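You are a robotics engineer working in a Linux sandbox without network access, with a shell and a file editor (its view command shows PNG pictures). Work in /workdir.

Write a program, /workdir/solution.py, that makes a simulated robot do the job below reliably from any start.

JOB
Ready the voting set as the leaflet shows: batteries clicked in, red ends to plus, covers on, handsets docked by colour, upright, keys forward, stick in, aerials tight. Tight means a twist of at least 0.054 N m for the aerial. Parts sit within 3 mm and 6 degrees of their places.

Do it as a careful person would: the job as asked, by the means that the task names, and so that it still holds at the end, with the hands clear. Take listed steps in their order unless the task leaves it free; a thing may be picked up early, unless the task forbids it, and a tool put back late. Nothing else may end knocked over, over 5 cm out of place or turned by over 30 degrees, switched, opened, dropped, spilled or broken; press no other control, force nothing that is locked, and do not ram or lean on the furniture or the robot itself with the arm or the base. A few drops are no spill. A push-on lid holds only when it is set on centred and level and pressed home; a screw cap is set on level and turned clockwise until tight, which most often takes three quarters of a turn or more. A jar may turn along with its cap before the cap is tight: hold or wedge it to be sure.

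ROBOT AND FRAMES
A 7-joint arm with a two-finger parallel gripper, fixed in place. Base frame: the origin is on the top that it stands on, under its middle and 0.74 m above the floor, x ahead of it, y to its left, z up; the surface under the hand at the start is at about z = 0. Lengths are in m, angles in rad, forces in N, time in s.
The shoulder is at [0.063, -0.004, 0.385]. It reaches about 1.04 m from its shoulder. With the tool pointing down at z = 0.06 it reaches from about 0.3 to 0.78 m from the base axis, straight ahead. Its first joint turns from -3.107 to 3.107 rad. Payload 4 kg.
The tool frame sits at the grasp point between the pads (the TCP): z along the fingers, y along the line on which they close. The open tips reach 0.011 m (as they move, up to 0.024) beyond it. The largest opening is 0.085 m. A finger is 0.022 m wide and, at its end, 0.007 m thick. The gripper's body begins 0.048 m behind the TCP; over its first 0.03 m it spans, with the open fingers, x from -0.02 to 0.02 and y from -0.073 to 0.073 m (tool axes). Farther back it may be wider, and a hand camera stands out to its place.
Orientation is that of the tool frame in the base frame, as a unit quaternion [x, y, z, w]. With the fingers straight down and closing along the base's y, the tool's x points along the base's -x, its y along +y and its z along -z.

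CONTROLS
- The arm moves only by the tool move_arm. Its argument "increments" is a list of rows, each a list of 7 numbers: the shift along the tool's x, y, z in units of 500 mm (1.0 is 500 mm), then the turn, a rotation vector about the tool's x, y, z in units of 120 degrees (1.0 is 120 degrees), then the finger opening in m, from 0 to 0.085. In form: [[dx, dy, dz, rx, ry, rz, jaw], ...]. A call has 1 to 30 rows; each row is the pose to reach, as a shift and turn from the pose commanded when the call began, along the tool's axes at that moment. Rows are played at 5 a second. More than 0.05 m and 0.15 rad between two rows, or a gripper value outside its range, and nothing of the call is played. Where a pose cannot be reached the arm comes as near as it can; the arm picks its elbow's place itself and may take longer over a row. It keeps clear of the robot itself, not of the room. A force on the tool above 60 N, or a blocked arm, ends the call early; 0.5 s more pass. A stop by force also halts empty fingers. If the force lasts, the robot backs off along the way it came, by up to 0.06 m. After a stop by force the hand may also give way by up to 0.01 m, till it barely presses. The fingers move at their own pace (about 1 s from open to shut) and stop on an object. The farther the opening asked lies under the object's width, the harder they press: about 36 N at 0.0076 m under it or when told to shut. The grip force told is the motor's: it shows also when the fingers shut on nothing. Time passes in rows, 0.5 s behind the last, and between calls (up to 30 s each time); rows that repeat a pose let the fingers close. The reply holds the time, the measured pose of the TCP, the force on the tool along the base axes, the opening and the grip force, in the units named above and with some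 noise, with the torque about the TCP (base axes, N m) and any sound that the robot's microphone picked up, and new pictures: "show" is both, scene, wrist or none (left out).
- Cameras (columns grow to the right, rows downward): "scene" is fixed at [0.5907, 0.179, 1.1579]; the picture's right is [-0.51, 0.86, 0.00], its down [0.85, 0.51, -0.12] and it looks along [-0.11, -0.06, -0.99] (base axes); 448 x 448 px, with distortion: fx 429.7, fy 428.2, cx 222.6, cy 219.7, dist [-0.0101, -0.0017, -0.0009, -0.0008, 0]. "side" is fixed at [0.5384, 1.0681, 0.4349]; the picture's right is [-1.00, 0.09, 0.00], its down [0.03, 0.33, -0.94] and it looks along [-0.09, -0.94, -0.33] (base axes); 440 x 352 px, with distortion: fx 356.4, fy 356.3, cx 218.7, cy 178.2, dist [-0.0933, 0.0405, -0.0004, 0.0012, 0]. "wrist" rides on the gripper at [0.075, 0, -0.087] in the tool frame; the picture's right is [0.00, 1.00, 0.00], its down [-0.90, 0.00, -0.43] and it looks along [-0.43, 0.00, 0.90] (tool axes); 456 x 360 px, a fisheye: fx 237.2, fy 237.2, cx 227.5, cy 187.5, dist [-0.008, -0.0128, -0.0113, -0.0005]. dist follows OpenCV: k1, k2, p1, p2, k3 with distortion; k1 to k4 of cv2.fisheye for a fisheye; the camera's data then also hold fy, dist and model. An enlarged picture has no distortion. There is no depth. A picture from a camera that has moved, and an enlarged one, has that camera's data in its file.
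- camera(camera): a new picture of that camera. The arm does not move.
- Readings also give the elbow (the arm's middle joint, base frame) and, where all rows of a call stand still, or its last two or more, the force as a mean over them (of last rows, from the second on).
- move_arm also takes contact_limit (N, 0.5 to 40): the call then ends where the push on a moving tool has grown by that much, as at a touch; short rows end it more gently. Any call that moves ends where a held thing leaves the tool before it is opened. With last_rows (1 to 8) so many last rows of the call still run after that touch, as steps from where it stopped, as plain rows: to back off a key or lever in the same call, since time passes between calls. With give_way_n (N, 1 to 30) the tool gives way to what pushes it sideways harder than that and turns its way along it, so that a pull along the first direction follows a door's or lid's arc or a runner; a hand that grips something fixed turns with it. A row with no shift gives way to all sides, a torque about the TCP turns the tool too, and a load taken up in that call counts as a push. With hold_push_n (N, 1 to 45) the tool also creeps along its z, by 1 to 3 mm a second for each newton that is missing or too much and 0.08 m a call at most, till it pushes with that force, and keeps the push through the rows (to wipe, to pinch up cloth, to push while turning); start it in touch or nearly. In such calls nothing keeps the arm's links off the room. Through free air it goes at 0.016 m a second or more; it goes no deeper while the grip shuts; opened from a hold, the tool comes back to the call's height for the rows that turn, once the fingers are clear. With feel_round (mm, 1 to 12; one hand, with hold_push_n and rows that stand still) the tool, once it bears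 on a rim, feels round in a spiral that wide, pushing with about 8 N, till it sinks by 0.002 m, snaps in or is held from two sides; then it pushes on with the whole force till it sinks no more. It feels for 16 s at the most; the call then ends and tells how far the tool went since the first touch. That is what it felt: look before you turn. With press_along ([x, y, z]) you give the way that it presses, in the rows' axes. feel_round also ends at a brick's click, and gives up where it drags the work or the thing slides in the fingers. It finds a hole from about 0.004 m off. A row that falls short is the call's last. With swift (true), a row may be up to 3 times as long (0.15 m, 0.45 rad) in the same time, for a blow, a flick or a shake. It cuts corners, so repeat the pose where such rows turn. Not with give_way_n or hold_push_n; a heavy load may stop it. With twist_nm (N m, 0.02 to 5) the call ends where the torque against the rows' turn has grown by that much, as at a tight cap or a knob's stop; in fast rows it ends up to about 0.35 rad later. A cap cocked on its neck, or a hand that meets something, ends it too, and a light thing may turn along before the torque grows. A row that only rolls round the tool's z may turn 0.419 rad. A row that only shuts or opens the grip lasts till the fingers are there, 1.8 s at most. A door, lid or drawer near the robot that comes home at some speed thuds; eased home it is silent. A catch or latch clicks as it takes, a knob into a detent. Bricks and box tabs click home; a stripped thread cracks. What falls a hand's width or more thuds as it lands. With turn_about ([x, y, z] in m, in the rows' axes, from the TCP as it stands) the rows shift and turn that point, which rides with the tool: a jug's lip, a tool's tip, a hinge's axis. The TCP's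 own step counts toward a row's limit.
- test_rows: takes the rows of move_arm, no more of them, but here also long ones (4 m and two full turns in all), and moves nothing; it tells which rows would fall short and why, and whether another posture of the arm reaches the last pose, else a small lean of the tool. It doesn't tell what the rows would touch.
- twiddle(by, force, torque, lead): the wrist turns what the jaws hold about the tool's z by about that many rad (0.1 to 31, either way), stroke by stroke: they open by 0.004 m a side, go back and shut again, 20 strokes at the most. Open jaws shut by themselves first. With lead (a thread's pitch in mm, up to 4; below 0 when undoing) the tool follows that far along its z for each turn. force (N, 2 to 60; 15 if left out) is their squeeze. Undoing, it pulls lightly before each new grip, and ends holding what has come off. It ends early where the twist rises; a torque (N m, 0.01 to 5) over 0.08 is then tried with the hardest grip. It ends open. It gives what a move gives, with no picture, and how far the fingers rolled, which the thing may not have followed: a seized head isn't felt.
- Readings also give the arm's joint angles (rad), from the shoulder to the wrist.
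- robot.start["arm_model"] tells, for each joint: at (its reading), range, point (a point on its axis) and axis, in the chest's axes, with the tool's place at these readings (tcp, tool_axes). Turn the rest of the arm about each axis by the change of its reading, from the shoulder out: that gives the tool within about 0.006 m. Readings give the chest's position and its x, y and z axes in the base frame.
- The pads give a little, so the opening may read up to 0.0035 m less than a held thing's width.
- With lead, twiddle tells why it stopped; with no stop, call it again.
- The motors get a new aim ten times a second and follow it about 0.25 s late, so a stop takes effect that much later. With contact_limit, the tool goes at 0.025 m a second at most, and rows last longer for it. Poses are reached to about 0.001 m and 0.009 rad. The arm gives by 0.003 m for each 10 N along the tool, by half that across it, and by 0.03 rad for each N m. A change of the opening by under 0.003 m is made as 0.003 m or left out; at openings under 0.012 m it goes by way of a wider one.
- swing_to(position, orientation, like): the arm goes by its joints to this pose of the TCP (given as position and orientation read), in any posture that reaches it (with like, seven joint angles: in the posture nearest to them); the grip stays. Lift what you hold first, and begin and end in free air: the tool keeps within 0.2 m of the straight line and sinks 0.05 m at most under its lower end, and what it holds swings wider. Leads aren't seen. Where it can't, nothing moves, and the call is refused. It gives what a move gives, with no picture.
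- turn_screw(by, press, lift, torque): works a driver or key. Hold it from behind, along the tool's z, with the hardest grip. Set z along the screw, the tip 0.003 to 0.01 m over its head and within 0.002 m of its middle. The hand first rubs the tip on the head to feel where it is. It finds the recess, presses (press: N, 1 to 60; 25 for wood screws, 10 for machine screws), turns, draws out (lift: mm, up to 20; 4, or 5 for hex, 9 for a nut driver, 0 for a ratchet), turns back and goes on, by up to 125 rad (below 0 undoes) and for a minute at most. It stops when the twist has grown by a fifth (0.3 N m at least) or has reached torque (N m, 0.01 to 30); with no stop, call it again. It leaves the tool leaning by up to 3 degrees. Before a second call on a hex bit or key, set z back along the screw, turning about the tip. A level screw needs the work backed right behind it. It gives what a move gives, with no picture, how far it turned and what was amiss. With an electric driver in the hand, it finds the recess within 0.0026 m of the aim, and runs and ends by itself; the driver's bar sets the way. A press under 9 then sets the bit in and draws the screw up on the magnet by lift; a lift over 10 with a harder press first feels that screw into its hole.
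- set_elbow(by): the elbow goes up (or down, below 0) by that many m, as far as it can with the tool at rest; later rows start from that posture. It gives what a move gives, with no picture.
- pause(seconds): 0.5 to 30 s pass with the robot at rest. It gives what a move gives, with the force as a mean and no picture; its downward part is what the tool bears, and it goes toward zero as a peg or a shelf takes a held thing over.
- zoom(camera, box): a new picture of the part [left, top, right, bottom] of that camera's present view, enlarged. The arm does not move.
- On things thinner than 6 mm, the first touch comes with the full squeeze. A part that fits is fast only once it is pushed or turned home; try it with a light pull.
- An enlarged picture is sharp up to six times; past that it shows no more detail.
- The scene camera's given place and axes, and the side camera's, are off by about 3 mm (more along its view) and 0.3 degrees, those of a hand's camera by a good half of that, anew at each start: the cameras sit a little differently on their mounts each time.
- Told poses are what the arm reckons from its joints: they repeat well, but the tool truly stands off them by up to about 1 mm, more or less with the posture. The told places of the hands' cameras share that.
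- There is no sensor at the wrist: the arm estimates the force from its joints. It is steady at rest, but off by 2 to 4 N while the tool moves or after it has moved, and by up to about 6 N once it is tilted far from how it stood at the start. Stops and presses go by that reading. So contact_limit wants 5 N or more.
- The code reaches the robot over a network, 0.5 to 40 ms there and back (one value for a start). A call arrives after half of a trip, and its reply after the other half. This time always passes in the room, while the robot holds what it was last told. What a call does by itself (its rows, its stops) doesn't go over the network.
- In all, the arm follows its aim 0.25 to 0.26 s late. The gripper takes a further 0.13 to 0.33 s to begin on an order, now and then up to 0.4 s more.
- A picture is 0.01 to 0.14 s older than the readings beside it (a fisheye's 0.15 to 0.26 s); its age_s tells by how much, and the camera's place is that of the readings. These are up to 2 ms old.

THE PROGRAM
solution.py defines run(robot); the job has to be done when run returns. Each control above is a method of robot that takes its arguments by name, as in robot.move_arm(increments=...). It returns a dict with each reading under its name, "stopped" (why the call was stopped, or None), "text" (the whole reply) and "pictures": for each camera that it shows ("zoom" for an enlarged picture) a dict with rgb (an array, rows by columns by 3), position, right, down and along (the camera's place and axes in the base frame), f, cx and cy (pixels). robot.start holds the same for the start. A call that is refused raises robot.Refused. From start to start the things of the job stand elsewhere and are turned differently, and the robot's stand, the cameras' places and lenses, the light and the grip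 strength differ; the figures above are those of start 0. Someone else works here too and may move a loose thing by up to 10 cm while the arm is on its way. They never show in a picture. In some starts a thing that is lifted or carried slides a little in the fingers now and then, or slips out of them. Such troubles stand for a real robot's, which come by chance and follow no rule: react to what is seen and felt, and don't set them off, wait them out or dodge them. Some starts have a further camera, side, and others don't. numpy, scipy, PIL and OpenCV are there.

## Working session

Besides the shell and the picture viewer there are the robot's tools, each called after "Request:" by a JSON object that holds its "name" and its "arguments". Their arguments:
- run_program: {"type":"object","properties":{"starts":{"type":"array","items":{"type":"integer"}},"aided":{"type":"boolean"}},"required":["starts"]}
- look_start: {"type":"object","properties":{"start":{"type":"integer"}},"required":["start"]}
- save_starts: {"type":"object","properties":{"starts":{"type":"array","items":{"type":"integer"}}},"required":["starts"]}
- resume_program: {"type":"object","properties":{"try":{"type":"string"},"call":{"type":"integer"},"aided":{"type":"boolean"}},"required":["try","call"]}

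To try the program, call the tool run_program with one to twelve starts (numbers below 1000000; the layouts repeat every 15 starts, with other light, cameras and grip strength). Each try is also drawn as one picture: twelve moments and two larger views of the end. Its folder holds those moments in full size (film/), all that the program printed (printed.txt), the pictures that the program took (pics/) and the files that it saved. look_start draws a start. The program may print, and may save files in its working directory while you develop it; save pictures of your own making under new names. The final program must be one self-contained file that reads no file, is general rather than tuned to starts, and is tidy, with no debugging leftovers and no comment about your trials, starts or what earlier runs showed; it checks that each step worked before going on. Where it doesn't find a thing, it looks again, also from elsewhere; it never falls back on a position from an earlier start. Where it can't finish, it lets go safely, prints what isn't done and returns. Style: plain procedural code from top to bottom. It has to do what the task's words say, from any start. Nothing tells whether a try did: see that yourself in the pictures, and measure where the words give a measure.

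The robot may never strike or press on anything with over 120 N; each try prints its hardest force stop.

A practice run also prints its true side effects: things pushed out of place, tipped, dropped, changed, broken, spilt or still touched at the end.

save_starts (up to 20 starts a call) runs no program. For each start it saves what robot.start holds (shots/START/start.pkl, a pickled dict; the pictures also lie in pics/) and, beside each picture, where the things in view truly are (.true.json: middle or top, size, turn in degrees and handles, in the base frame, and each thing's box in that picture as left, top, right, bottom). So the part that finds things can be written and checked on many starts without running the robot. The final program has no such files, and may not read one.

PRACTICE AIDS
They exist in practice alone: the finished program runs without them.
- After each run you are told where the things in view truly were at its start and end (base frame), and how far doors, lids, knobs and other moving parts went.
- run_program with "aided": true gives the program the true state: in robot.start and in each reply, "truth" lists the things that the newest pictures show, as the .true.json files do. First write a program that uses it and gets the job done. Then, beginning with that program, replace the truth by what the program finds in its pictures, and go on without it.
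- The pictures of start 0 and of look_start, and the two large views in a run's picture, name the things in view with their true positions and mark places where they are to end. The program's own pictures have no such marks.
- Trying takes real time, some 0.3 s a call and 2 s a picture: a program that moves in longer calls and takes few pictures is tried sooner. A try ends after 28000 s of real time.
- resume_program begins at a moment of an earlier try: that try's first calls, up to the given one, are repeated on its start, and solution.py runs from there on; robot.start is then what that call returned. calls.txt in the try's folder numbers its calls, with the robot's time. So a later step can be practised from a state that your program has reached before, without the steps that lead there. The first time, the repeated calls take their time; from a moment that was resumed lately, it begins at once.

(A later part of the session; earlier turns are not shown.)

```bash
cd /workdir/dev; cat p8_job.py; cat tail_dev.py
```

```text
# ---------------------------------------------------------------- the job

def straight(grasp):
    return grasp["pitch"] == 0 and grasp["offset"] == 0


def need(*wanted):
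    for name in wanted:
        if world[name]["pose"] is None:
            trouble(f"the {name} has not been found")


def cells(handset, sides=(-1, 1)):
    """The poses of a handset's empty cells; the red end points to the plus mark, at the top."""
    filled = [world[name]["seat"][1, 3] for name in family(handset) if world[name]["kind"] == "battery"]
    return [(world[handset]["pose"] @ shift(0.003, side * 0.009, 0), 0) for side in sides
            if not any(side * y > 0 for y in filled)]


def over(handset):
    """The handiest pose of the hand above a handset's bay, its posture and its cost."""
    paths = [[world[handset]["pose"] @ hand_down((0.003, 0, z), a) for z in (0.085, 0.025)] for a in (0, np.pi)]
    q, cost = passable(paths, hand_balls(0.066), obstacles(family(handset)))
    k = np.argmin(cost + 0.05 * np.abs(q - bot["joints"]).max(1))
    return paths[k][0], q[k], cost[k]


def look_into(handset):
    hover, q, cost = over(handset)
    if cost == np.inf:
        trouble(f"the hand cannot get over the {handset}")
    set_jaw(min(bot["jaw"], 0.066))
    travel(hover, q)
    look_around()
    locate(handset)


def lay_ready(handset):
    """Sees that a handset lies on its keys where batteries and cover can be set in from above."""
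    need(handset)
    if world[handset]["pose"][2, 2] < 0.9 or over(handset)[2] > 0.8:
        move_aside(handset, [LEVEL])
    if not world[handset].get("top known"):
        look_into(handset)


def click_battery(name, handset, cell):
    """Presses home a battery that lies loose in a cell."""
    snaps = bot["snaps"]
    put(name, moved(cell, 0.004 * Z))
    press_home(cell[:3, 3] + 0.0114 * Z, 0.004)
    if bot["snaps"] == snaps:
        world[name]["balked"] = world[name].get("balked", 0) + 1
        lost(name, "did not click in")
    put(name, cell, handset)
    world[name].update(home=True, odd=False)


def fit_battery(handset, count):
    if 2 - len(cells(handset)) >= count:
        return
    lay_ready(handset)
    loose = [name for name in names("battery") if not world[name]["home"] and world[name]["pose"] is not None]
    if not loose:
        trouble("no further battery has been found")
    loose.sort(key=lambda name: gap(world[name]["pose"], world[handset]["pose"])[0])

    def goals():
        return [(moved(cell, 0.008 * Z), cost) for cell, cost in cells(handset)]

    def suits(grasp):
        return straight(grasp) and grasp["width"] < 0.02

    if not any(take_for(name, suits, goals, family(handset)) for name in loose if not stands(name)):
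        name = next((name for name in loose if open_grasps(name, grasps(name), obstacles([name]))), loose[0])
        move_aside(name, [LEVEL])
        if not take_for(name, suits, goals, family(handset)):
            trouble(f"the {name} cannot be brought to the {handset}")
    goal = line_up(goals, handset)
    if not world[handset].get("top known"):
        trouble(f"the plus marks in the {handset} do not show")
    feel_in(goal, 0.0036)
    press(bot["tool"][2, 3] - 0.002, 2)
    click_battery(let_go(0.003), handset, moved(goal, -0.008 * Z))


def fit_cover(colour):
    name, handset = f"{colour} cover", f"{colour} handset"
    if world[name]["home"]:
        return
    lay_ready(handset)
    need(name)

    def goals():
        return [(world[handset]["pose"] @ flat(0.003, 0, 0.0135, a), 0) for a in (0, np.pi)]

    def suits(grasp):
        return straight(grasp) and grasp["width"] < 0.06

    if world[name]["pose"][2, 2] < 0.9 or not take_for(name, suits, goals, family(handset)):
        move_aside(name, [LEVEL])
        if not take_for(name, suits, goals, family(handset)):
            trouble(f"the {name} cannot be brought to its handset")
    goal = line_up(goals, handset)
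    snaps = bot["snaps"]
    ahead = goal[:3, 0] * np.sign(goal[:3, 0] @ bot["tool"][:3, 0])
    edge = goal[:3, 3] + 0.033 * ahead - 0.0055 * Z
    tilted = shift(*edge) @ turn(np.cross(Z, ahead), 6 * DEG) @ shift(*-edge) @ goal
    feel_in(moved(tilted, -0.002 * ahead), 0.0035)
    glide(moved(tilted, 0.002 * ahead) @ inverse(bot["held"]), stride=0.001)
    glide(moved(goal, 0.005 * ahead) @ inverse(bot["held"]), stride=0.001)
    press(bot["tool"][2, 3] - 0.007, 4)
    pushed = shift(*(world[name]["pose"] - goal)[:2, 3])
    put(handset, pushed @ world[handset]["pose"])
    let_go()
    press_home(apply(pushed, goal[:3, 3]), 0.002)
    if bot["snaps"] == snaps:
        lost(name, "did not click on")
    put(name, moved(pushed @ goal, -0.0072 * Z), handset)
    world[name]["home"] = True


def draw_dock_near():
    """Slides the dock a little, by the wall of its middle slot, if a stud is too far for the upright hand."""
    def reach(dock):
        return np.linalg.norm(apply(dock, STUDS)[:, :2] - bot["points"][1, :2], axis=1).max()

    need("dock", *names("handset"))
    if reach(world["dock"]["pose"]) < 0.716 or len(family("dock")) > 1:
        return
    steps = np.arange(-36, 37, 4) * MM
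    moves = sorted(grid(steps, steps, np.arange(-12, 13, 4) * DEG), key=lambda move: np.linalg.norm(move * (1, 1, 0.12)))
    moves = [flat(x, y, 0, a) for x, y, a in moves if np.hypot(x, y) < 0.037]
    grips = [hand_down((0, -0.0442, 0.008 + tip_reach(0.0316)), a) for a in (0, np.pi)]
    dock = world["dock"]["pose"]
    moves = [move for move in moves if reach(dock @ move) < 0.71]
    move = next((move for move in moves if room(dock @ move, thing_balls("dock"), obstacles(["dock"]))[0] > 0.006), None)
    if move is None:
        move_aside(min(names("handset"), key=lambda name: gap(world[name]["pose"], dock)[0]), [UPRIGHT])
        trouble("there was no room to draw the dock nearer")
    paths = [[dock @ shift(z=0.07) @ grip, dock @ grip, dock @ move @ grip] for grip in grips]
    q, cost = passable(paths, hand_balls(0.044), obstacles(["dock"]))
    if cost.min() == np.inf:
        trouble("the hand cannot get at the dock")
    grip = grips[cost.argmin()]
    set_jaw(0.044)
    travel(paths[cost.argmin()][0], q[cost.argmin()])
    look_around()
    locate("dock", dock[:3, 3])
    dock = world["dock"]["pose"]
    glide(dock @ shift(z=0.05) @ grip)
    if not approach(dock @ grip):
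        trouble("the hand met something at the dock")
    set_jaw(0.028)
    glide(dock @ move @ grip, stride=0.003, contact_limit=20)
    put("dock", levelled(pose(bot["tool"][:3, :3], (*bot["tool"][:2, 3], (dock @ grip)[2, 3])) @ inverse(grip)))
    set_jaw(0.044)
    nudge(0.07 * Z, stride=0.015)
    locate("dock", dock[:3, 3])


def slot(colour):
    """The pose of a docked handset: upright, with its keys toward the stripe."""
    return world["dock"]["pose"] @ flat(bot["slots"][colour], -0.0161, 0.0605, -90 * DEG) @ UPRIGHT


def dock_handset(colour):
    name = f"{colour} handset"
    if world[name]["home"]:
        return
    need(name, "dock")

    def goals():
        return [(moved(slot(colour), 0.018 * Z), 0)]

    def suits(grasp):
        return straight(grasp) and grasp["width"] > 0.04

    if world[name]["pose"][2, 0] < 0.9 or not take_for(name, suits, goals):
        move_aside(name, [UPRIGHT])
        if not take_for(name, suits, goals):
            trouble(f"the {name} cannot be brought to the dock")
    lower_to(line_up(goals, "dock"), 0.02)
    locate("dock", slot(colour)[:3, 3])
    feel_in(goals()[0][0], 0.006, 3)
    level = (slot(colour) @ inverse(bot["held"]))[2, 3]
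    if press(level - 0.004, 10, 0.002) > level + 0.004:
        nudge(0.03 * Z, stride=0.005)
        trouble(f"the {name} sticks in its slot")
    let_go(0.005)
    put(name, slot(colour), "dock")
    world[name]["home"] = True
    nudge(0.055 * Z, stride=0.015)


def plug_stick():
    name = "stick"
    if world[name]["home"]:
        return
    need(name, "dock")

    def goals():
        return [(world["dock"]["pose"] @ flat(0.04, 0.04, 0.0415, a), 0) for a in (0, np.pi)]

    def suits(grasp):
        return abs(grasp["pitch"]) < 0.3 and grasp["width"] > 0.015

    if world[name]["pose"][2, 2] < 0.9 or not take_for(name, suits, goals):
        move_aside(name, [LEVEL])
        if not take_for(name, suits, goals):
            trouble("the stick cannot be brought to its port")
    goal = line_up(goals, "dock")
    lower_to(goal, 0.02)
    locate("dock", goal[:3, 3])
    goal = min(goals(), key=lambda option: gap(option[0], goal)[1])[0]
    snaps = bot["snaps"]
    feel_in(goal, 0.0035, 2.5)
    press(bot["tool"][2, 3] - 0.008, 20, 0.002)
    let_go(0.005)
    put(name, goal, "dock")
    if bot["snaps"] == snaps:
        press_home(goal[:3, 3] + 0.0225 * Z, 0.005)
    else:
        nudge(0.05 * Z, stride=0.015)
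    if bot["snaps"] == snaps:
        lost(name, "did not click in")
    put(name, moved(goal, -0.0058 * Z), "dock")
    world[name]["home"] = True


def twiddle(by, torque):
    """Turns the aerial between the fingers; returns how far they rolled and why they stopped."""
    reply = note(bot["robot"].twiddle(by=by, force=25, torque=torque, lead=float(np.sign(by))))
    bot["jaw"] = bot["width"]
    return abs(float(reply["text"].split("fingers rolled:")[1].split()[0])), reply["stopped"] or ""


def screw_aerial(stud):
    if any(world[name]["home"] and world[name]["seat"][:2, 3] @ stud[:2] > 0 for name in names("aerial")):
        return
    need("dock")
    loose = [name for name in names("aerial") if not world[name]["home"] and world[name]["pose"] is not None]
    if not loose:
        trouble("no further aerial has been found")
    name = min(loose, key=lambda name: np.linalg.norm(world[name]["pose"][:2, 3]))

    def goals():
        return [(world["dock"]["pose"] @ flat(*stud + 0.0515 * Z, a * DEG), 0) for a in range(0, 360, 45)]

    if world[name]["pose"][2, 2] < 0.9 or not take_for(name, straight, goals):
        move_aside(name, [LEVEL])
        if not take_for(name, straight, goals):
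            trouble(f"the {name} cannot be brought to its stud")
    goal = line_up(goals, "dock")
    lower_to(goal, 0.02)
    locate("dock", goal[:3, 3])
    goal = min(goals(), key=lambda option: gap(option[0], goal)[1])[0]
    feel_in(goal, 0.003, 2.5)
    level = (goal @ inverse(bot["held"]))[2, 3]
    if press(level - 0.004, 3) < level - 0.003:
        nudge(0.03 * Z, stride=0.01)
        trouble(f"the {name} misses its stud")
    bot["holds"] = None
    turned, stops, why = 0.0, 0, ""
    while stops < 2 and turned < 40 and "nothing" not in why:
        rolled, why = twiddle(15, 0.1 if stops else 0.08)
        turned += rolled + 0.2
        stops = 0 if "twist" not in why else 1 + stops * (rolled < 0.5)
    if stops < 2 or turned < 15:
        if "nothing" not in why:
            twiddle(-min(turned + 3, 31), 0.3)
        set_jaw(0.002)
        bot["holds"] = name
        nudge(0.03 * Z, stride=0.005, contact_limit=10)
        trouble(f"the {name} does not screw on")
    set_jaw(0.024)
    put(name, moved(goal, -0.0045 * Z), "dock")
    world[name]["home"] = True
    nudge(0.055 * Z, stride=0.015)


def put_right():
    """Clicks in or leaves what has fallen into its place, and sets down on the table what else lies awry."""
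    for name in sorted((name for name in world if world[name]["odd"] and world[name]["pose"] is not None),
                       key=lambda name: -extent(name)[1]):
        thing = world[name]
        for handset in names("handset") if thing["kind"] == "battery" and thing.get("balked", 0) < 2 else ():
            for k, (cell, _) in enumerate(cells(handset) if world[handset]["pose"] is not None else ()):
                off = inverse(cell) @ thing["pose"]
                if np.linalg.norm(off[:3, 3] - 0.004 * Z) < 0.005 and off[0, 0] > 0.98 and thing["odd"]:
                    look_into(handset)
                    click_battery(name, handset, cells(handset)[k][0])
        if thing["kind"] == "handset" and world[f"{thing['colour']} cover"]["home"] and world["dock"]["pose"] is not None:
            if np.all(np.less(gap(thing["pose"], slot(thing["colour"])), (0.004, 0.15))):
                put(name, slot(thing["colour"]), "dock")
                thing.update(home=True, odd=False)
        if thing["odd"]:
            move_aside(name)


def get_ready():
    if not bot["calibrated"]:
        need("dock", "leaflet")
        calibrate()
        align_scene()
        bot["calibrated"] = True


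def work():
    """Goes through the steps; after trouble it frees the hand, looks again and takes up what is not done."""
    steps = [("finding the things", get_ready)]
    steps += [(f"batteries in the {colour} handset", fit_battery, f"{colour} handset", count)
              for colour in COLOURS for count in (1, 2)]
    steps += [(f"the {colour} cover", fit_cover, colour) for colour in COLOURS]
    steps += [("bringing the dock within reach", draw_dock_near)]
    steps += [(f"docking the {colour} handset", dock_handset, colour) for colour in COLOURS]
    steps += [("the stick", plug_stick), ("the left aerial", screw_aerial, STUDS[0]),
              ("the right aerial", screw_aerial, STUDS[1])]
    left, setbacks = steps, []
    while left and setbacks.count(len(left)) < 8:
        try:
            free_hand()
            survey()
            put_right()
            for k, (_, step, *arguments) in enumerate(steps):
                left = steps[k:] if len(steps) - k < len(left) else left
                step(*arguments)
            left = []
        except (RuntimeError, bot["robot"].Refused) as why:
            print(f"{left[0][0]}: {why}")
            setbacks.append(len(left))
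    return [step[0] for step in left]


def finish():
    """Leaves the hand empty and clear of the things."""
    try:
        free_hand()
        park(bot["table"])
    except (RuntimeError, bot["robot"].Refused) as why:
        print(f"clearing the hand: {why}")
        if bot["holds"]:
            nudge(-bot["tool"][2, 3] * Z, stride=0.005, contact_limit=6)
            let_go()
            back_off()


def run(robot):
    world.clear()
    bot.clear()
    bot.update({"robot": robot, "holds": None, "snaps": 0, "jaw": 0.085, "gain": np.ones(3),
                "mount error": LEVEL, "scene error": np.zeros(3), "calibrated": False})
    note(robot.start)
    read_arm_model(robot.start)
    add("leaflet", "leaflet", "print")
    add("dock", "dock", "dark")
    for kind, colour in itertools.product(("handset", "cover"), COLOURS):
        add(f"{colour} {kind}", kind, colour)
    for number in range(1, 7):
        add(f"battery {number}", "battery", "yellow")
    for name in ("rack", "holder", "stick", "aerial 1", "aerial 2"):
        add(name, name.split()[0], PAINT[name.split()[0]])
    first = from_above([scene_picture(robot.start["pictures"]["scene"])])
    bot["table"] = spots_on(first, cv2.erode(first["table"], disc(50)), 0.02)
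    nudge(max(0.45 - bot["tool"][2, 3], 0) * Z)
    left = work()
    finish()
    print("Not done: " + "; ".join(dict.fromkeys(left)) if left else "The voting set is ready.")


# ================================================================ development logging
import pickle, traceback, time, functools
_log = open("log.txt", "w")
_state = {"depth": 0, "n": 0, "clock": 0, "calls": 0}


def log(*a):
    _log.write(f"{_state['clock']:7.1f} c{_state['calls']:<4d}" + " " * _state["depth"] + " ".join(str(x) for x in a) + "\n")
    _log.flush()


def show(T):
    return "None" if T is None else "[" + " ".join(f"{v:.1f}" for v in np.r_[T[:3, 3] * 1000, rotvec(T) / DEG]) + "]"


def _brief(v):
    if isinstance(v, np.ndarray):
        return show(v) if v.shape == (4, 4) else str(np.round(v, 4).tolist()) if v.size < 8 else "arr"
        return "{" + " ".join(f"{k}={v[k]:.3f}" for k in ("pitch", "offset", "width", "opening", "cost", "total") if k in v) + "}"
    if isinstance(v, float):
        return f"{v:.4f}"
    return "fn" if callable(v) else "list" if isinstance(v, list) and v and not isinstance(v[0], str) else str(v)


def _trace(name, result=True):
    inner = globals()[name]

    def outer(*a, **k):
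        log(name, *map(_brief, a))
        _state["depth"] += 1
        try:
            r = inner(*a, **k)
            if r is not None and result:
                log("->", _brief(r))
            return r
        finally:
            _state["depth"] -= 1
    globals()[name] = outer


for _n in ("survey take line_up press feel_in set_down move_aside press_home "
           "calibrate trouble let_go examine").split() + _EXTRA:
    _trace(_n)
_note = note


def note(reply, still=False):
    _state["clock"] = reply["clock"]
    _note(reply, still)
    heard = [l for l in reply["text"].split("\n") if l.startswith(("heard", "fingers rolled"))]
    if reply["stopped"] or heard:
        log("!!", (reply["stopped"] or "")[:110], heard, "z", round(reply["position"][2] * 1000, 1), "F", reply["force"], "w", reply["width"])
    _all.write(f"{reply['clock']} c{_state['calls']} {show(bot['tool'])} F {reply['force']} M {reply['torque']} w {reply['width']} {reply['grip_force']} q {reply['joint angles']}\n")
    return reply


_all = open("all.txt", "w")
_fit = fit
_fits = []


def fit(layers, T, slack, axes=LEVEL, reaches=(12, 7, 4, 2.5, 2)):
    T2, share = _fit(layers, T, slack, axes, reaches)
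    _fits.append((layers[0][0], [l[1:] for l in layers], T, T2, share))
    del _fits[:-60]
    return T2, share


def _draw_fit(what, name):
    if not _fits:
        return
    now = world[name]["pose"] if name else None
    pic, layers, T, T2, share = next((f for f in _fits if f[3] is now), max(_fits, key=lambda f: f[4]))
    _state["n"] += 1
    im = np.clip(pic["image"] * (0.6 + 0.4 * pic["seen"][..., None]), 0, 255).astype(np.uint8)
    for shape, _ in layers:
        s, n, b = outline(pic, shape, T2)
        for u in project(pic, apply(T2, s)) + n * b[:, None] if len(s) else ():
            cv2.circle(im, tuple(int(v) for v in np.round(np.clip(u, -999, 999) * 8)), 5, (255, 0, 255), -1, cv2.LINE_AA, 3)
    cv2.imwrite(f"f{_state['n']:03d}.jpg", im[..., ::-1])
    pickle.dump(({k: v for k, v in pic.items() if k not in ("image", "hsv", "maps")}, name, _fits[0][2], bot["gain"], bot["tool"]), _pics)
    log(f"{what} f{_state['n']:03d}", name, "d", show(inverse(_fits[0][2]) @ T2), f"share {share:.2f}", "at", show(T2))


_pics = open("fits.pkl", "wb")


def _watch(fn):
    inner = globals()[fn]

    def outer(*a, **k):
        name = a[0] if a else bot["holds"]
        _fits.clear()
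        try:
            return inner(*a, **k)
        finally:
            _draw_fit(fn, name)
    globals()[fn] = outer


for _n in ("regard", "locate", "calibrate"):
    _watch(_n)
_spot = spot


def spot(pic, wanted):
    r = _spot(pic, wanted)
    _state["n"] += 1
    im = np.clip(pic["image"] * (0.6 + 0.4 * pic["seen"][..., None]), 0, 255).astype(np.uint8)
    for name, thing in world.items():
        if thing["pose"] is not None and name not in r:
            for P, _ in body_of(name):
                cv2.polylines(im, [cv2.convexHull(project(pic, P).astype(np.int32))], True, (255, 0, 255), 1)
    cv2.imwrite(f"f{_state['n']:03d}.jpg", im[100:-100, 100:, ::-1])
    log(f"overview f{_state['n']:03d}")
    return r


_look_around = look_around


def look_around():
    before = {n: t["pose"] for n, t in world.items()}
    _look_around()
    for n, T in before.items():
        if T is not None and not world[n]["on"] and (gap(T, world[n]["pose"])[0] > 0.004 or gap(T, world[n]["pose"])[1] > 0.08):
            log("moved", n, show(inverse(T) @ world[n]["pose"]))


_top_mark = top_mark


def top_mark(pic, name, T):
    r = _top_mark(pic, name, T)
    _state["marks"] = _state.get("marks", []) + [r]
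    if len(_state["marks"]) == 2:
        log("top lead %.2f" % (_state["marks"][0] - r))
        _state["marks"] = []
    return r


_fallen_pose = fallen_pose
_falls = open("falls.pkl", "wb")


def fallen_pose(pics, name, spots):
    state = pickle.dumps(({k: v for k, v in bot.items() if k != "robot"}, world))
    t0 = time.process_time()
    T = _fallen_pose(pics, name, spots)
    _state["n"] += 1
    ims = []
    for pic in pics:
        im = np.clip(pic["image"] * (0.6 + 0.4 * pic["seen"][..., None]), 0, 255).astype(np.uint8)
        if T is not None:
            for P, _ in placed(SHAPES[world[name]["kind"]], T):
                cv2.polylines(im, [cv2.convexHull(project(pic, P).astype(np.int32))], True, (255, 0, 255), 1)
            for k, c in ((0, (255, 0, 0)), (2, (0, 255, 255))):
                a, b = project(pic, apply(T, [(0, 0, 0), np.eye(3)[k] * 0.02])).astype(int)
                cv2.line(im, tuple(map(int, a)), tuple(map(int, b)), c, 1)
            if len(pics) == 1 and "table" in pic:
                u, v = np.clip(project(pic, T[:3, 3]).astype(int), 100, 830)
                im = im[v - 100:v + 100, u - 100:u + 100]
        ims.append(cv2.resize(im, (500, 500)))
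    cv2.imwrite(f"f{_state['n']:03d}.jpg", np.hstack(ims)[..., ::-1])
    truth = [t for t in _state.get("truth", []) if world[name]["kind"] in t["name"] and (world[name]["colour"] not in COLOURS or world[name]["colour"] in t["name"])]
    near = (T if T is not None else world[name]["last"])[:3, 3]
    truth = min(truth, key=lambda t: np.linalg.norm(t["centre"] - near)) if truth else None
    log(f"fallen f{_state['n']:03d}", name, show(T), "yaw %.0f tilt %.0f" % (yaw_of(T) / DEG, np.arccos(np.clip(T[2, 2], -1, 1)) / DEG) if T is not None else "",
        "truth", truth and (truth["centre"], truth["yaw"], truth["tilt"]), "%.1fs" % (time.process_time() - t0))
    pickle.dump(([{k: (v.astype(np.float16) if k in ("image", "seen") else v) for k, v in pic.items() if k not in ("hsv", "maps", "rgb", "table")} for pic in pics], name, spots.astype(np.float32), state, truth), _falls)
    _falls.flush()
    return T


class _Robot:
    def __init__(self, robot):
        self._robot, self.Refused, self.start = robot, robot.Refused, robot.start

    def __getattr__(self, name):
        def call(**k):
            if name in ("move_arm", "swing_to", "twiddle"):
                pickle.dump(({k: v for k, v in bot.items() if k != "robot"}, world), _states.setdefault("f", open("states.pkl", "wb")) if "f" not in _states else _states["f"])
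                pickle.dump(_state["calls"], _states["f"])
            _state["calls"] += 1
            try:
                reply = getattr(self._robot, name)(**k)
                if reply.get("truth"):
                    t = reply["truth"]
                    t = t if isinstance(t, list) else t.get("things", t)
                    _state["truth"] = t + [o for o in _state.get("truth", []) if o["name"] not in [n["name"] for n in t]]
                return reply
            except self.Refused as e:
                log("REFUSED", name, str(e)[:200])
                raise
        return call


_states = {}
_run = run


def run(robot):
    try:
        if robot.start["clock"] == 0:
            pickle.dump(robot.start, open("start.pkl", "wb"))
            _run(_Robot(robot))
        else:
            _resume(_Robot(robot))
    except Exception:
        log(traceback.format_exc())
        print("CRASH", traceback.format_exc()[-300:])
    log("end")
    _all.close()
    _pics.close()
    _falls.close()


def _restore(robot, folder, call, skip_survey=True):
    import glob, os
    folder = glob.glob("/workdir/runs/" + folder + "*")[0]
    f = open(folder + "/states.pkl", "rb")
    while True:
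        try:
            s, c = pickle.load(f), pickle.load(f)
        except Exception:
            break
        if c > call:
            break
        state = s
    bot.update(state[0]); world.update(state[1])
    bot["robot"] = robot
    bot.update({"calibrated": True})
    global survey
    if skip_survey:
        real = survey

        def survey():
            global survey
            survey = real
    for t in world.values():
        t.setdefault("odd", False), t.setdefault("unsure", False)
    _state["calls"] = call
    now = robot.start
    path = folder + "/start.pkl"
    robot.start = pickle.load(open(path if os.path.exists(path) else "/workdir/shots/%s/start.pkl" % folder.split("start")[-1], "rb"))
    pickle.dump(robot.start, open("start.pkl", "wb"))
    if "position" in now:
        note(now)
```

```bash
cd /workdir/dev; cat ed.py; cat ld.py; cat drops.py; cat x.py | tail -20; cat lg.sh sm.sh dt.sh
```

```text
import sys
def sub(path, old, new, count=1):
    s = open(path).read()
    if s.count(old) < 1: raise SystemExit(f"NOT FOUND in {path}: {old[:70]!r}")
    if count == 1 and s.count(old) > 1: raise SystemExit(f"AMBIGUOUS in {path}: {old[:70]!r}")
    open(path, 'w').write(s.replace(old, new))
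def func(path, name, new):
    """replace top-level function `name` with text `new` (empty removes it)"""
    import re
    s = open(path).read()
    m = re.search(r'^def %s\(.*?(?=^\S|\Z)' % name, s, re.S | re.M)
    # the signature line itself starts in column 0, so search from the next line
    i = s.index('def %s(' % name) if s.startswith('def %s(' % name) else s.index('\ndef %s(' % name) + 1
    j = s.index('\n', i) + 1
    m = re.search(r'^\S', s[j:], re.M)
    k = j + m.start() if m else len(s)
    tail = s[k:]
    body = new.strip('\n')
    s = s[:i] + ((body + ('\n\n\n' if tail else '\n')) if body else '') + tail
    open(path, 'w').write(s)
import pickle, sys, numpy as np
sys.path.insert(0, '/workdir/dev')
import final as F
def load(run, call):
    import glob; f = open(glob.glob(f'/workdir/runs/{run}*')[0] + '/states.pkl', 'rb'); best = None
    while True:
        try:
            s = pickle.load(f); c = pickle.load(f)
        except Exception: break
        if c > call: break
        best = s, c
    (b, w), c = best
    F.bot.clear(); F.bot.update(b); F.world.clear(); F.world.update(w)
    return c
def show(T):
    return "None" if T is None else "[" + " ".join(f"{v:.1f}" for v in np.r_[T[:3, 3] * 1000, F.rotvec(T) / F.DEG]) + "]"
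import glob, cv2, os
def fits(run):
    f = open(glob.glob(f'/workdir/runs/{run}*')[0] + '/fits.pkl', 'rb'); out = []
    while True:
        try: out.append(pickle.load(f))
        except Exception: return out
def repic(rec, width=None):
    raw, name, T, gain, tool = rec
    pic = F.prepared(raw, gain); pic['pose'] = raw['pose']
    if width is None: pic['seen'] = raw['seen']
    else: F.hide(pic, F.placed(F.fingers(width), tool), 4)
    return pic
def overlay(pic, layers, T, gamma=1):
    im = np.clip(255 * (pic["image"] / 255) ** gamma * (0.6 + 0.4 * pic["seen"][..., None]), 0, 255).astype(np.uint8)
    for shape, _ in layers:
        s, n, b = F.outline(pic, shape, T)
        for u in F.project(pic, F.apply(T, s)) + n * b[:, None] if len(s) else ():
            cv2.circle(im, tuple(int(v) for v in np.round(np.clip(u, -999, 999) * 8)), 5, (255, 0, 255), -1, cv2.LINE_AA, 3)
    return im
from mont import mont
def view(ims, cols=3, size=420, labels=None):
    if os.path.exists('a.png'): os.remove('a.png')
    mont(ims, 'a.png', cols, size, labels)

def falls(run):
    f = open(glob.glob(f'/workdir/runs/{run}*')[0] + '/falls.pkl', 'rb')
    while True:
        try: pics, name, spots, state, truth = pickle.load(f)
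        except Exception: return
        for pic in pics:
            pic['image'] = pic['image'].astype(np.float32); pic['seen'] = pic['seen'].astype(np.float32)
            pic['hsv'] = cv2.cvtColor(pic['image'] + 3, cv2.COLOR_RGB2HSV); pic['maps'] = {}
        b, w = pickle.loads(state)
        F.bot.clear(); F.bot.update(b); F.world.clear(); F.world.update(w)
        yield pics, name, spots.astype(float), truth
def err(name, T, truth):
    if T is None: return 'None'
    k = F.world[name]['kind']
    dy = (F.yaw_of(T) / F.DEG - truth['yaw'] + 90) % 180 - 90
    tilt = np.arccos(np.clip(T[2, 2], -1, 1)) / F.DEG if k != 'battery' else np.arcsin(abs(T[2, 0])) / F.DEG
    return '(%5.1f %5.1f %5.1f y%4.0f t%4.0f)' % (*(T[:3, 3] - truth['centre']) * 1000, dy, tilt)

def _recover(after):
    for _ in range(4):
        try:
            free_hand(); survey(); put_right(); after()
            return True
        except (RuntimeError, bot["robot"].Refused) as why:
            pass
    log("GAVE UP")


def _drop_test(name, support, dice, height=None, tilt=0, spread=0.6):
    log("TEST", name, "on", support)
    def planner():
        options = open_grasps(name, grasps(name), obstacles(family(name)))
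        return options[0] if options else None
    try:
        if take(name, planner) is None:
            log("no grasp"); return
        S = world[support]["pose"] if support else shift(*free_spots(name)[0])
        p = apply(S, dice.uniform(-spread, spread, 3) * HALF[world[support]["kind"]] * (1, 1, 0)) if support else S[:3, 3].copy()
        p[2] = (extent(support)[1] if support else 0) + (height or dice.uniform(0.03, 0.07)) + (bot["tool"][2, 3] - extent(name)[0])
        for yaw in dice.permutation(24) * 15 * DEG:
            goal = hand_down(p, yaw, tilt * DEG)
            (q,), (cost,) = passable([[goal, goal]], load_balls(), obstacles(family(name)))
            if cost < 1.5:
                travel(goal, q)
                break
        let_go(0.012); play([LEVEL] * 3)
        lost(name, "dropped for the test")
    except (RuntimeError, bot["robot"].Refused):
        pass

    def after():
        need(name)
        if world[name]["pose"][2, 2] < 0.9 and not world[name]["home"]:
            move_aside(name, [LEVEL])
    _recover(after)
        if world[name]["pose"][2, 2] < 0.9 and not world[name]["home"]:
            move_aside(name, [LEVEL])
    _recover(after)


def work():
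    survey(); get_ready()
    dice = np.random.default_rng(int(bot["at"][0] * 1000) % 1000)
    near = lambda kind: sorted(names(kind), key=lambda n: abs(np.linalg.norm(world[n]["pose"][:2, 3]) - 0.5) if world[n]["pose"] is not None and not world[n]["home"] else 9)
    h = near("handset")[0]
    c = h.replace("handset", "cover")
    _drop_test(near("battery")[0], h, dice, spread=0.3)
    _drop_test(c, h, dice, spread=0.3)
    _drop_test(near("battery")[0], "rack", dice)
    _drop_test(near("cover")[0], "dock", dice, spread=1.0)
    _drop_test(near("battery")[0], "dock", dice, spread=0.9)
    _drop_test(near("cover")[0], None, dice, height=0.1, tilt=50)
    _drop_test(near("handset")[0], None, dice, height=0.06, tilt=45)
    _drop_test(near("handset")[0], "dock", dice, spread=1.0)
    return []
#!/bin/bash
# lg.sh RUN [from_call [to_call]] : compact log
d=$(ls -d /workdir/runs/$1*|head -1)
awk -v a=${2:-0} -v b=${3:-99999} '{c=substr($2,2)+0} ($2 !~ /^c/) || (c>=a && c<=b)' $d/log.txt | sed -e 's/-0\.0\b/0/g' -e 's/ 0\.0\b/ 0/g' -e 's/; the commanded pose.*measured o//' -e 's/^ *//' | cut -c1-${W:-150}
#!/bin/bash
# sm.sh RUN... : summary of steps and troubles
for r in "$@"; do d=$(ls -d /workdir/runs/$r*|head -1); echo "== $d"
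grep -E -e "^ *[0-9.]+ c[0-9]+ +(move_aside|trouble|REFUSED|moved|Traceback|end|shift_dock)" -e '!! [a-z]' -e "Error" $d/log.txt | sed -e 's/-0\.0\b/0/g' -e 's/ 0\.0\b/ 0/g' -e 's/; the commanded pose.*measured o//' -e 's/^ *//' -e 's/  */ /g' -e 's/stopped in row [0-9]*: //' | cut -c1-${W:-130}; done
#!/bin/bash
for r in "$@"; do d=$(ls -d /workdir/runs/$r*|head -1); echo "== $d"
grep -E -e "^ *[0-9.]+ c[0-9]+ +(TEST|GAVE|fallen|move_aside|trouble|REFUSED|moved|Traceback|end|no grasp|press_home)" -e '!! [a-z]' -e "Error" $d/log.txt | grep -v "dropped for the test" | sed -e 's/-0\.0\b/0/g' -e 's/ 0\.0\b/ 0/g' -e 's/; the commanded pose.*measured o//' -e 's/^ *[0-9.]* //' -e 's/  */ /g' -e 's/stopped in row [0-9]*: //' -e 's/\.0\([],)]\)/\1/g' -e 's/\(\[[-0-9.]* [-0-9.]* [-0-9.]*\) [-0-9. ]*\] yaw/\1] yaw/' | cut -c1-${W:-140} | uniq -f1 | head -${N:-70}; done
```

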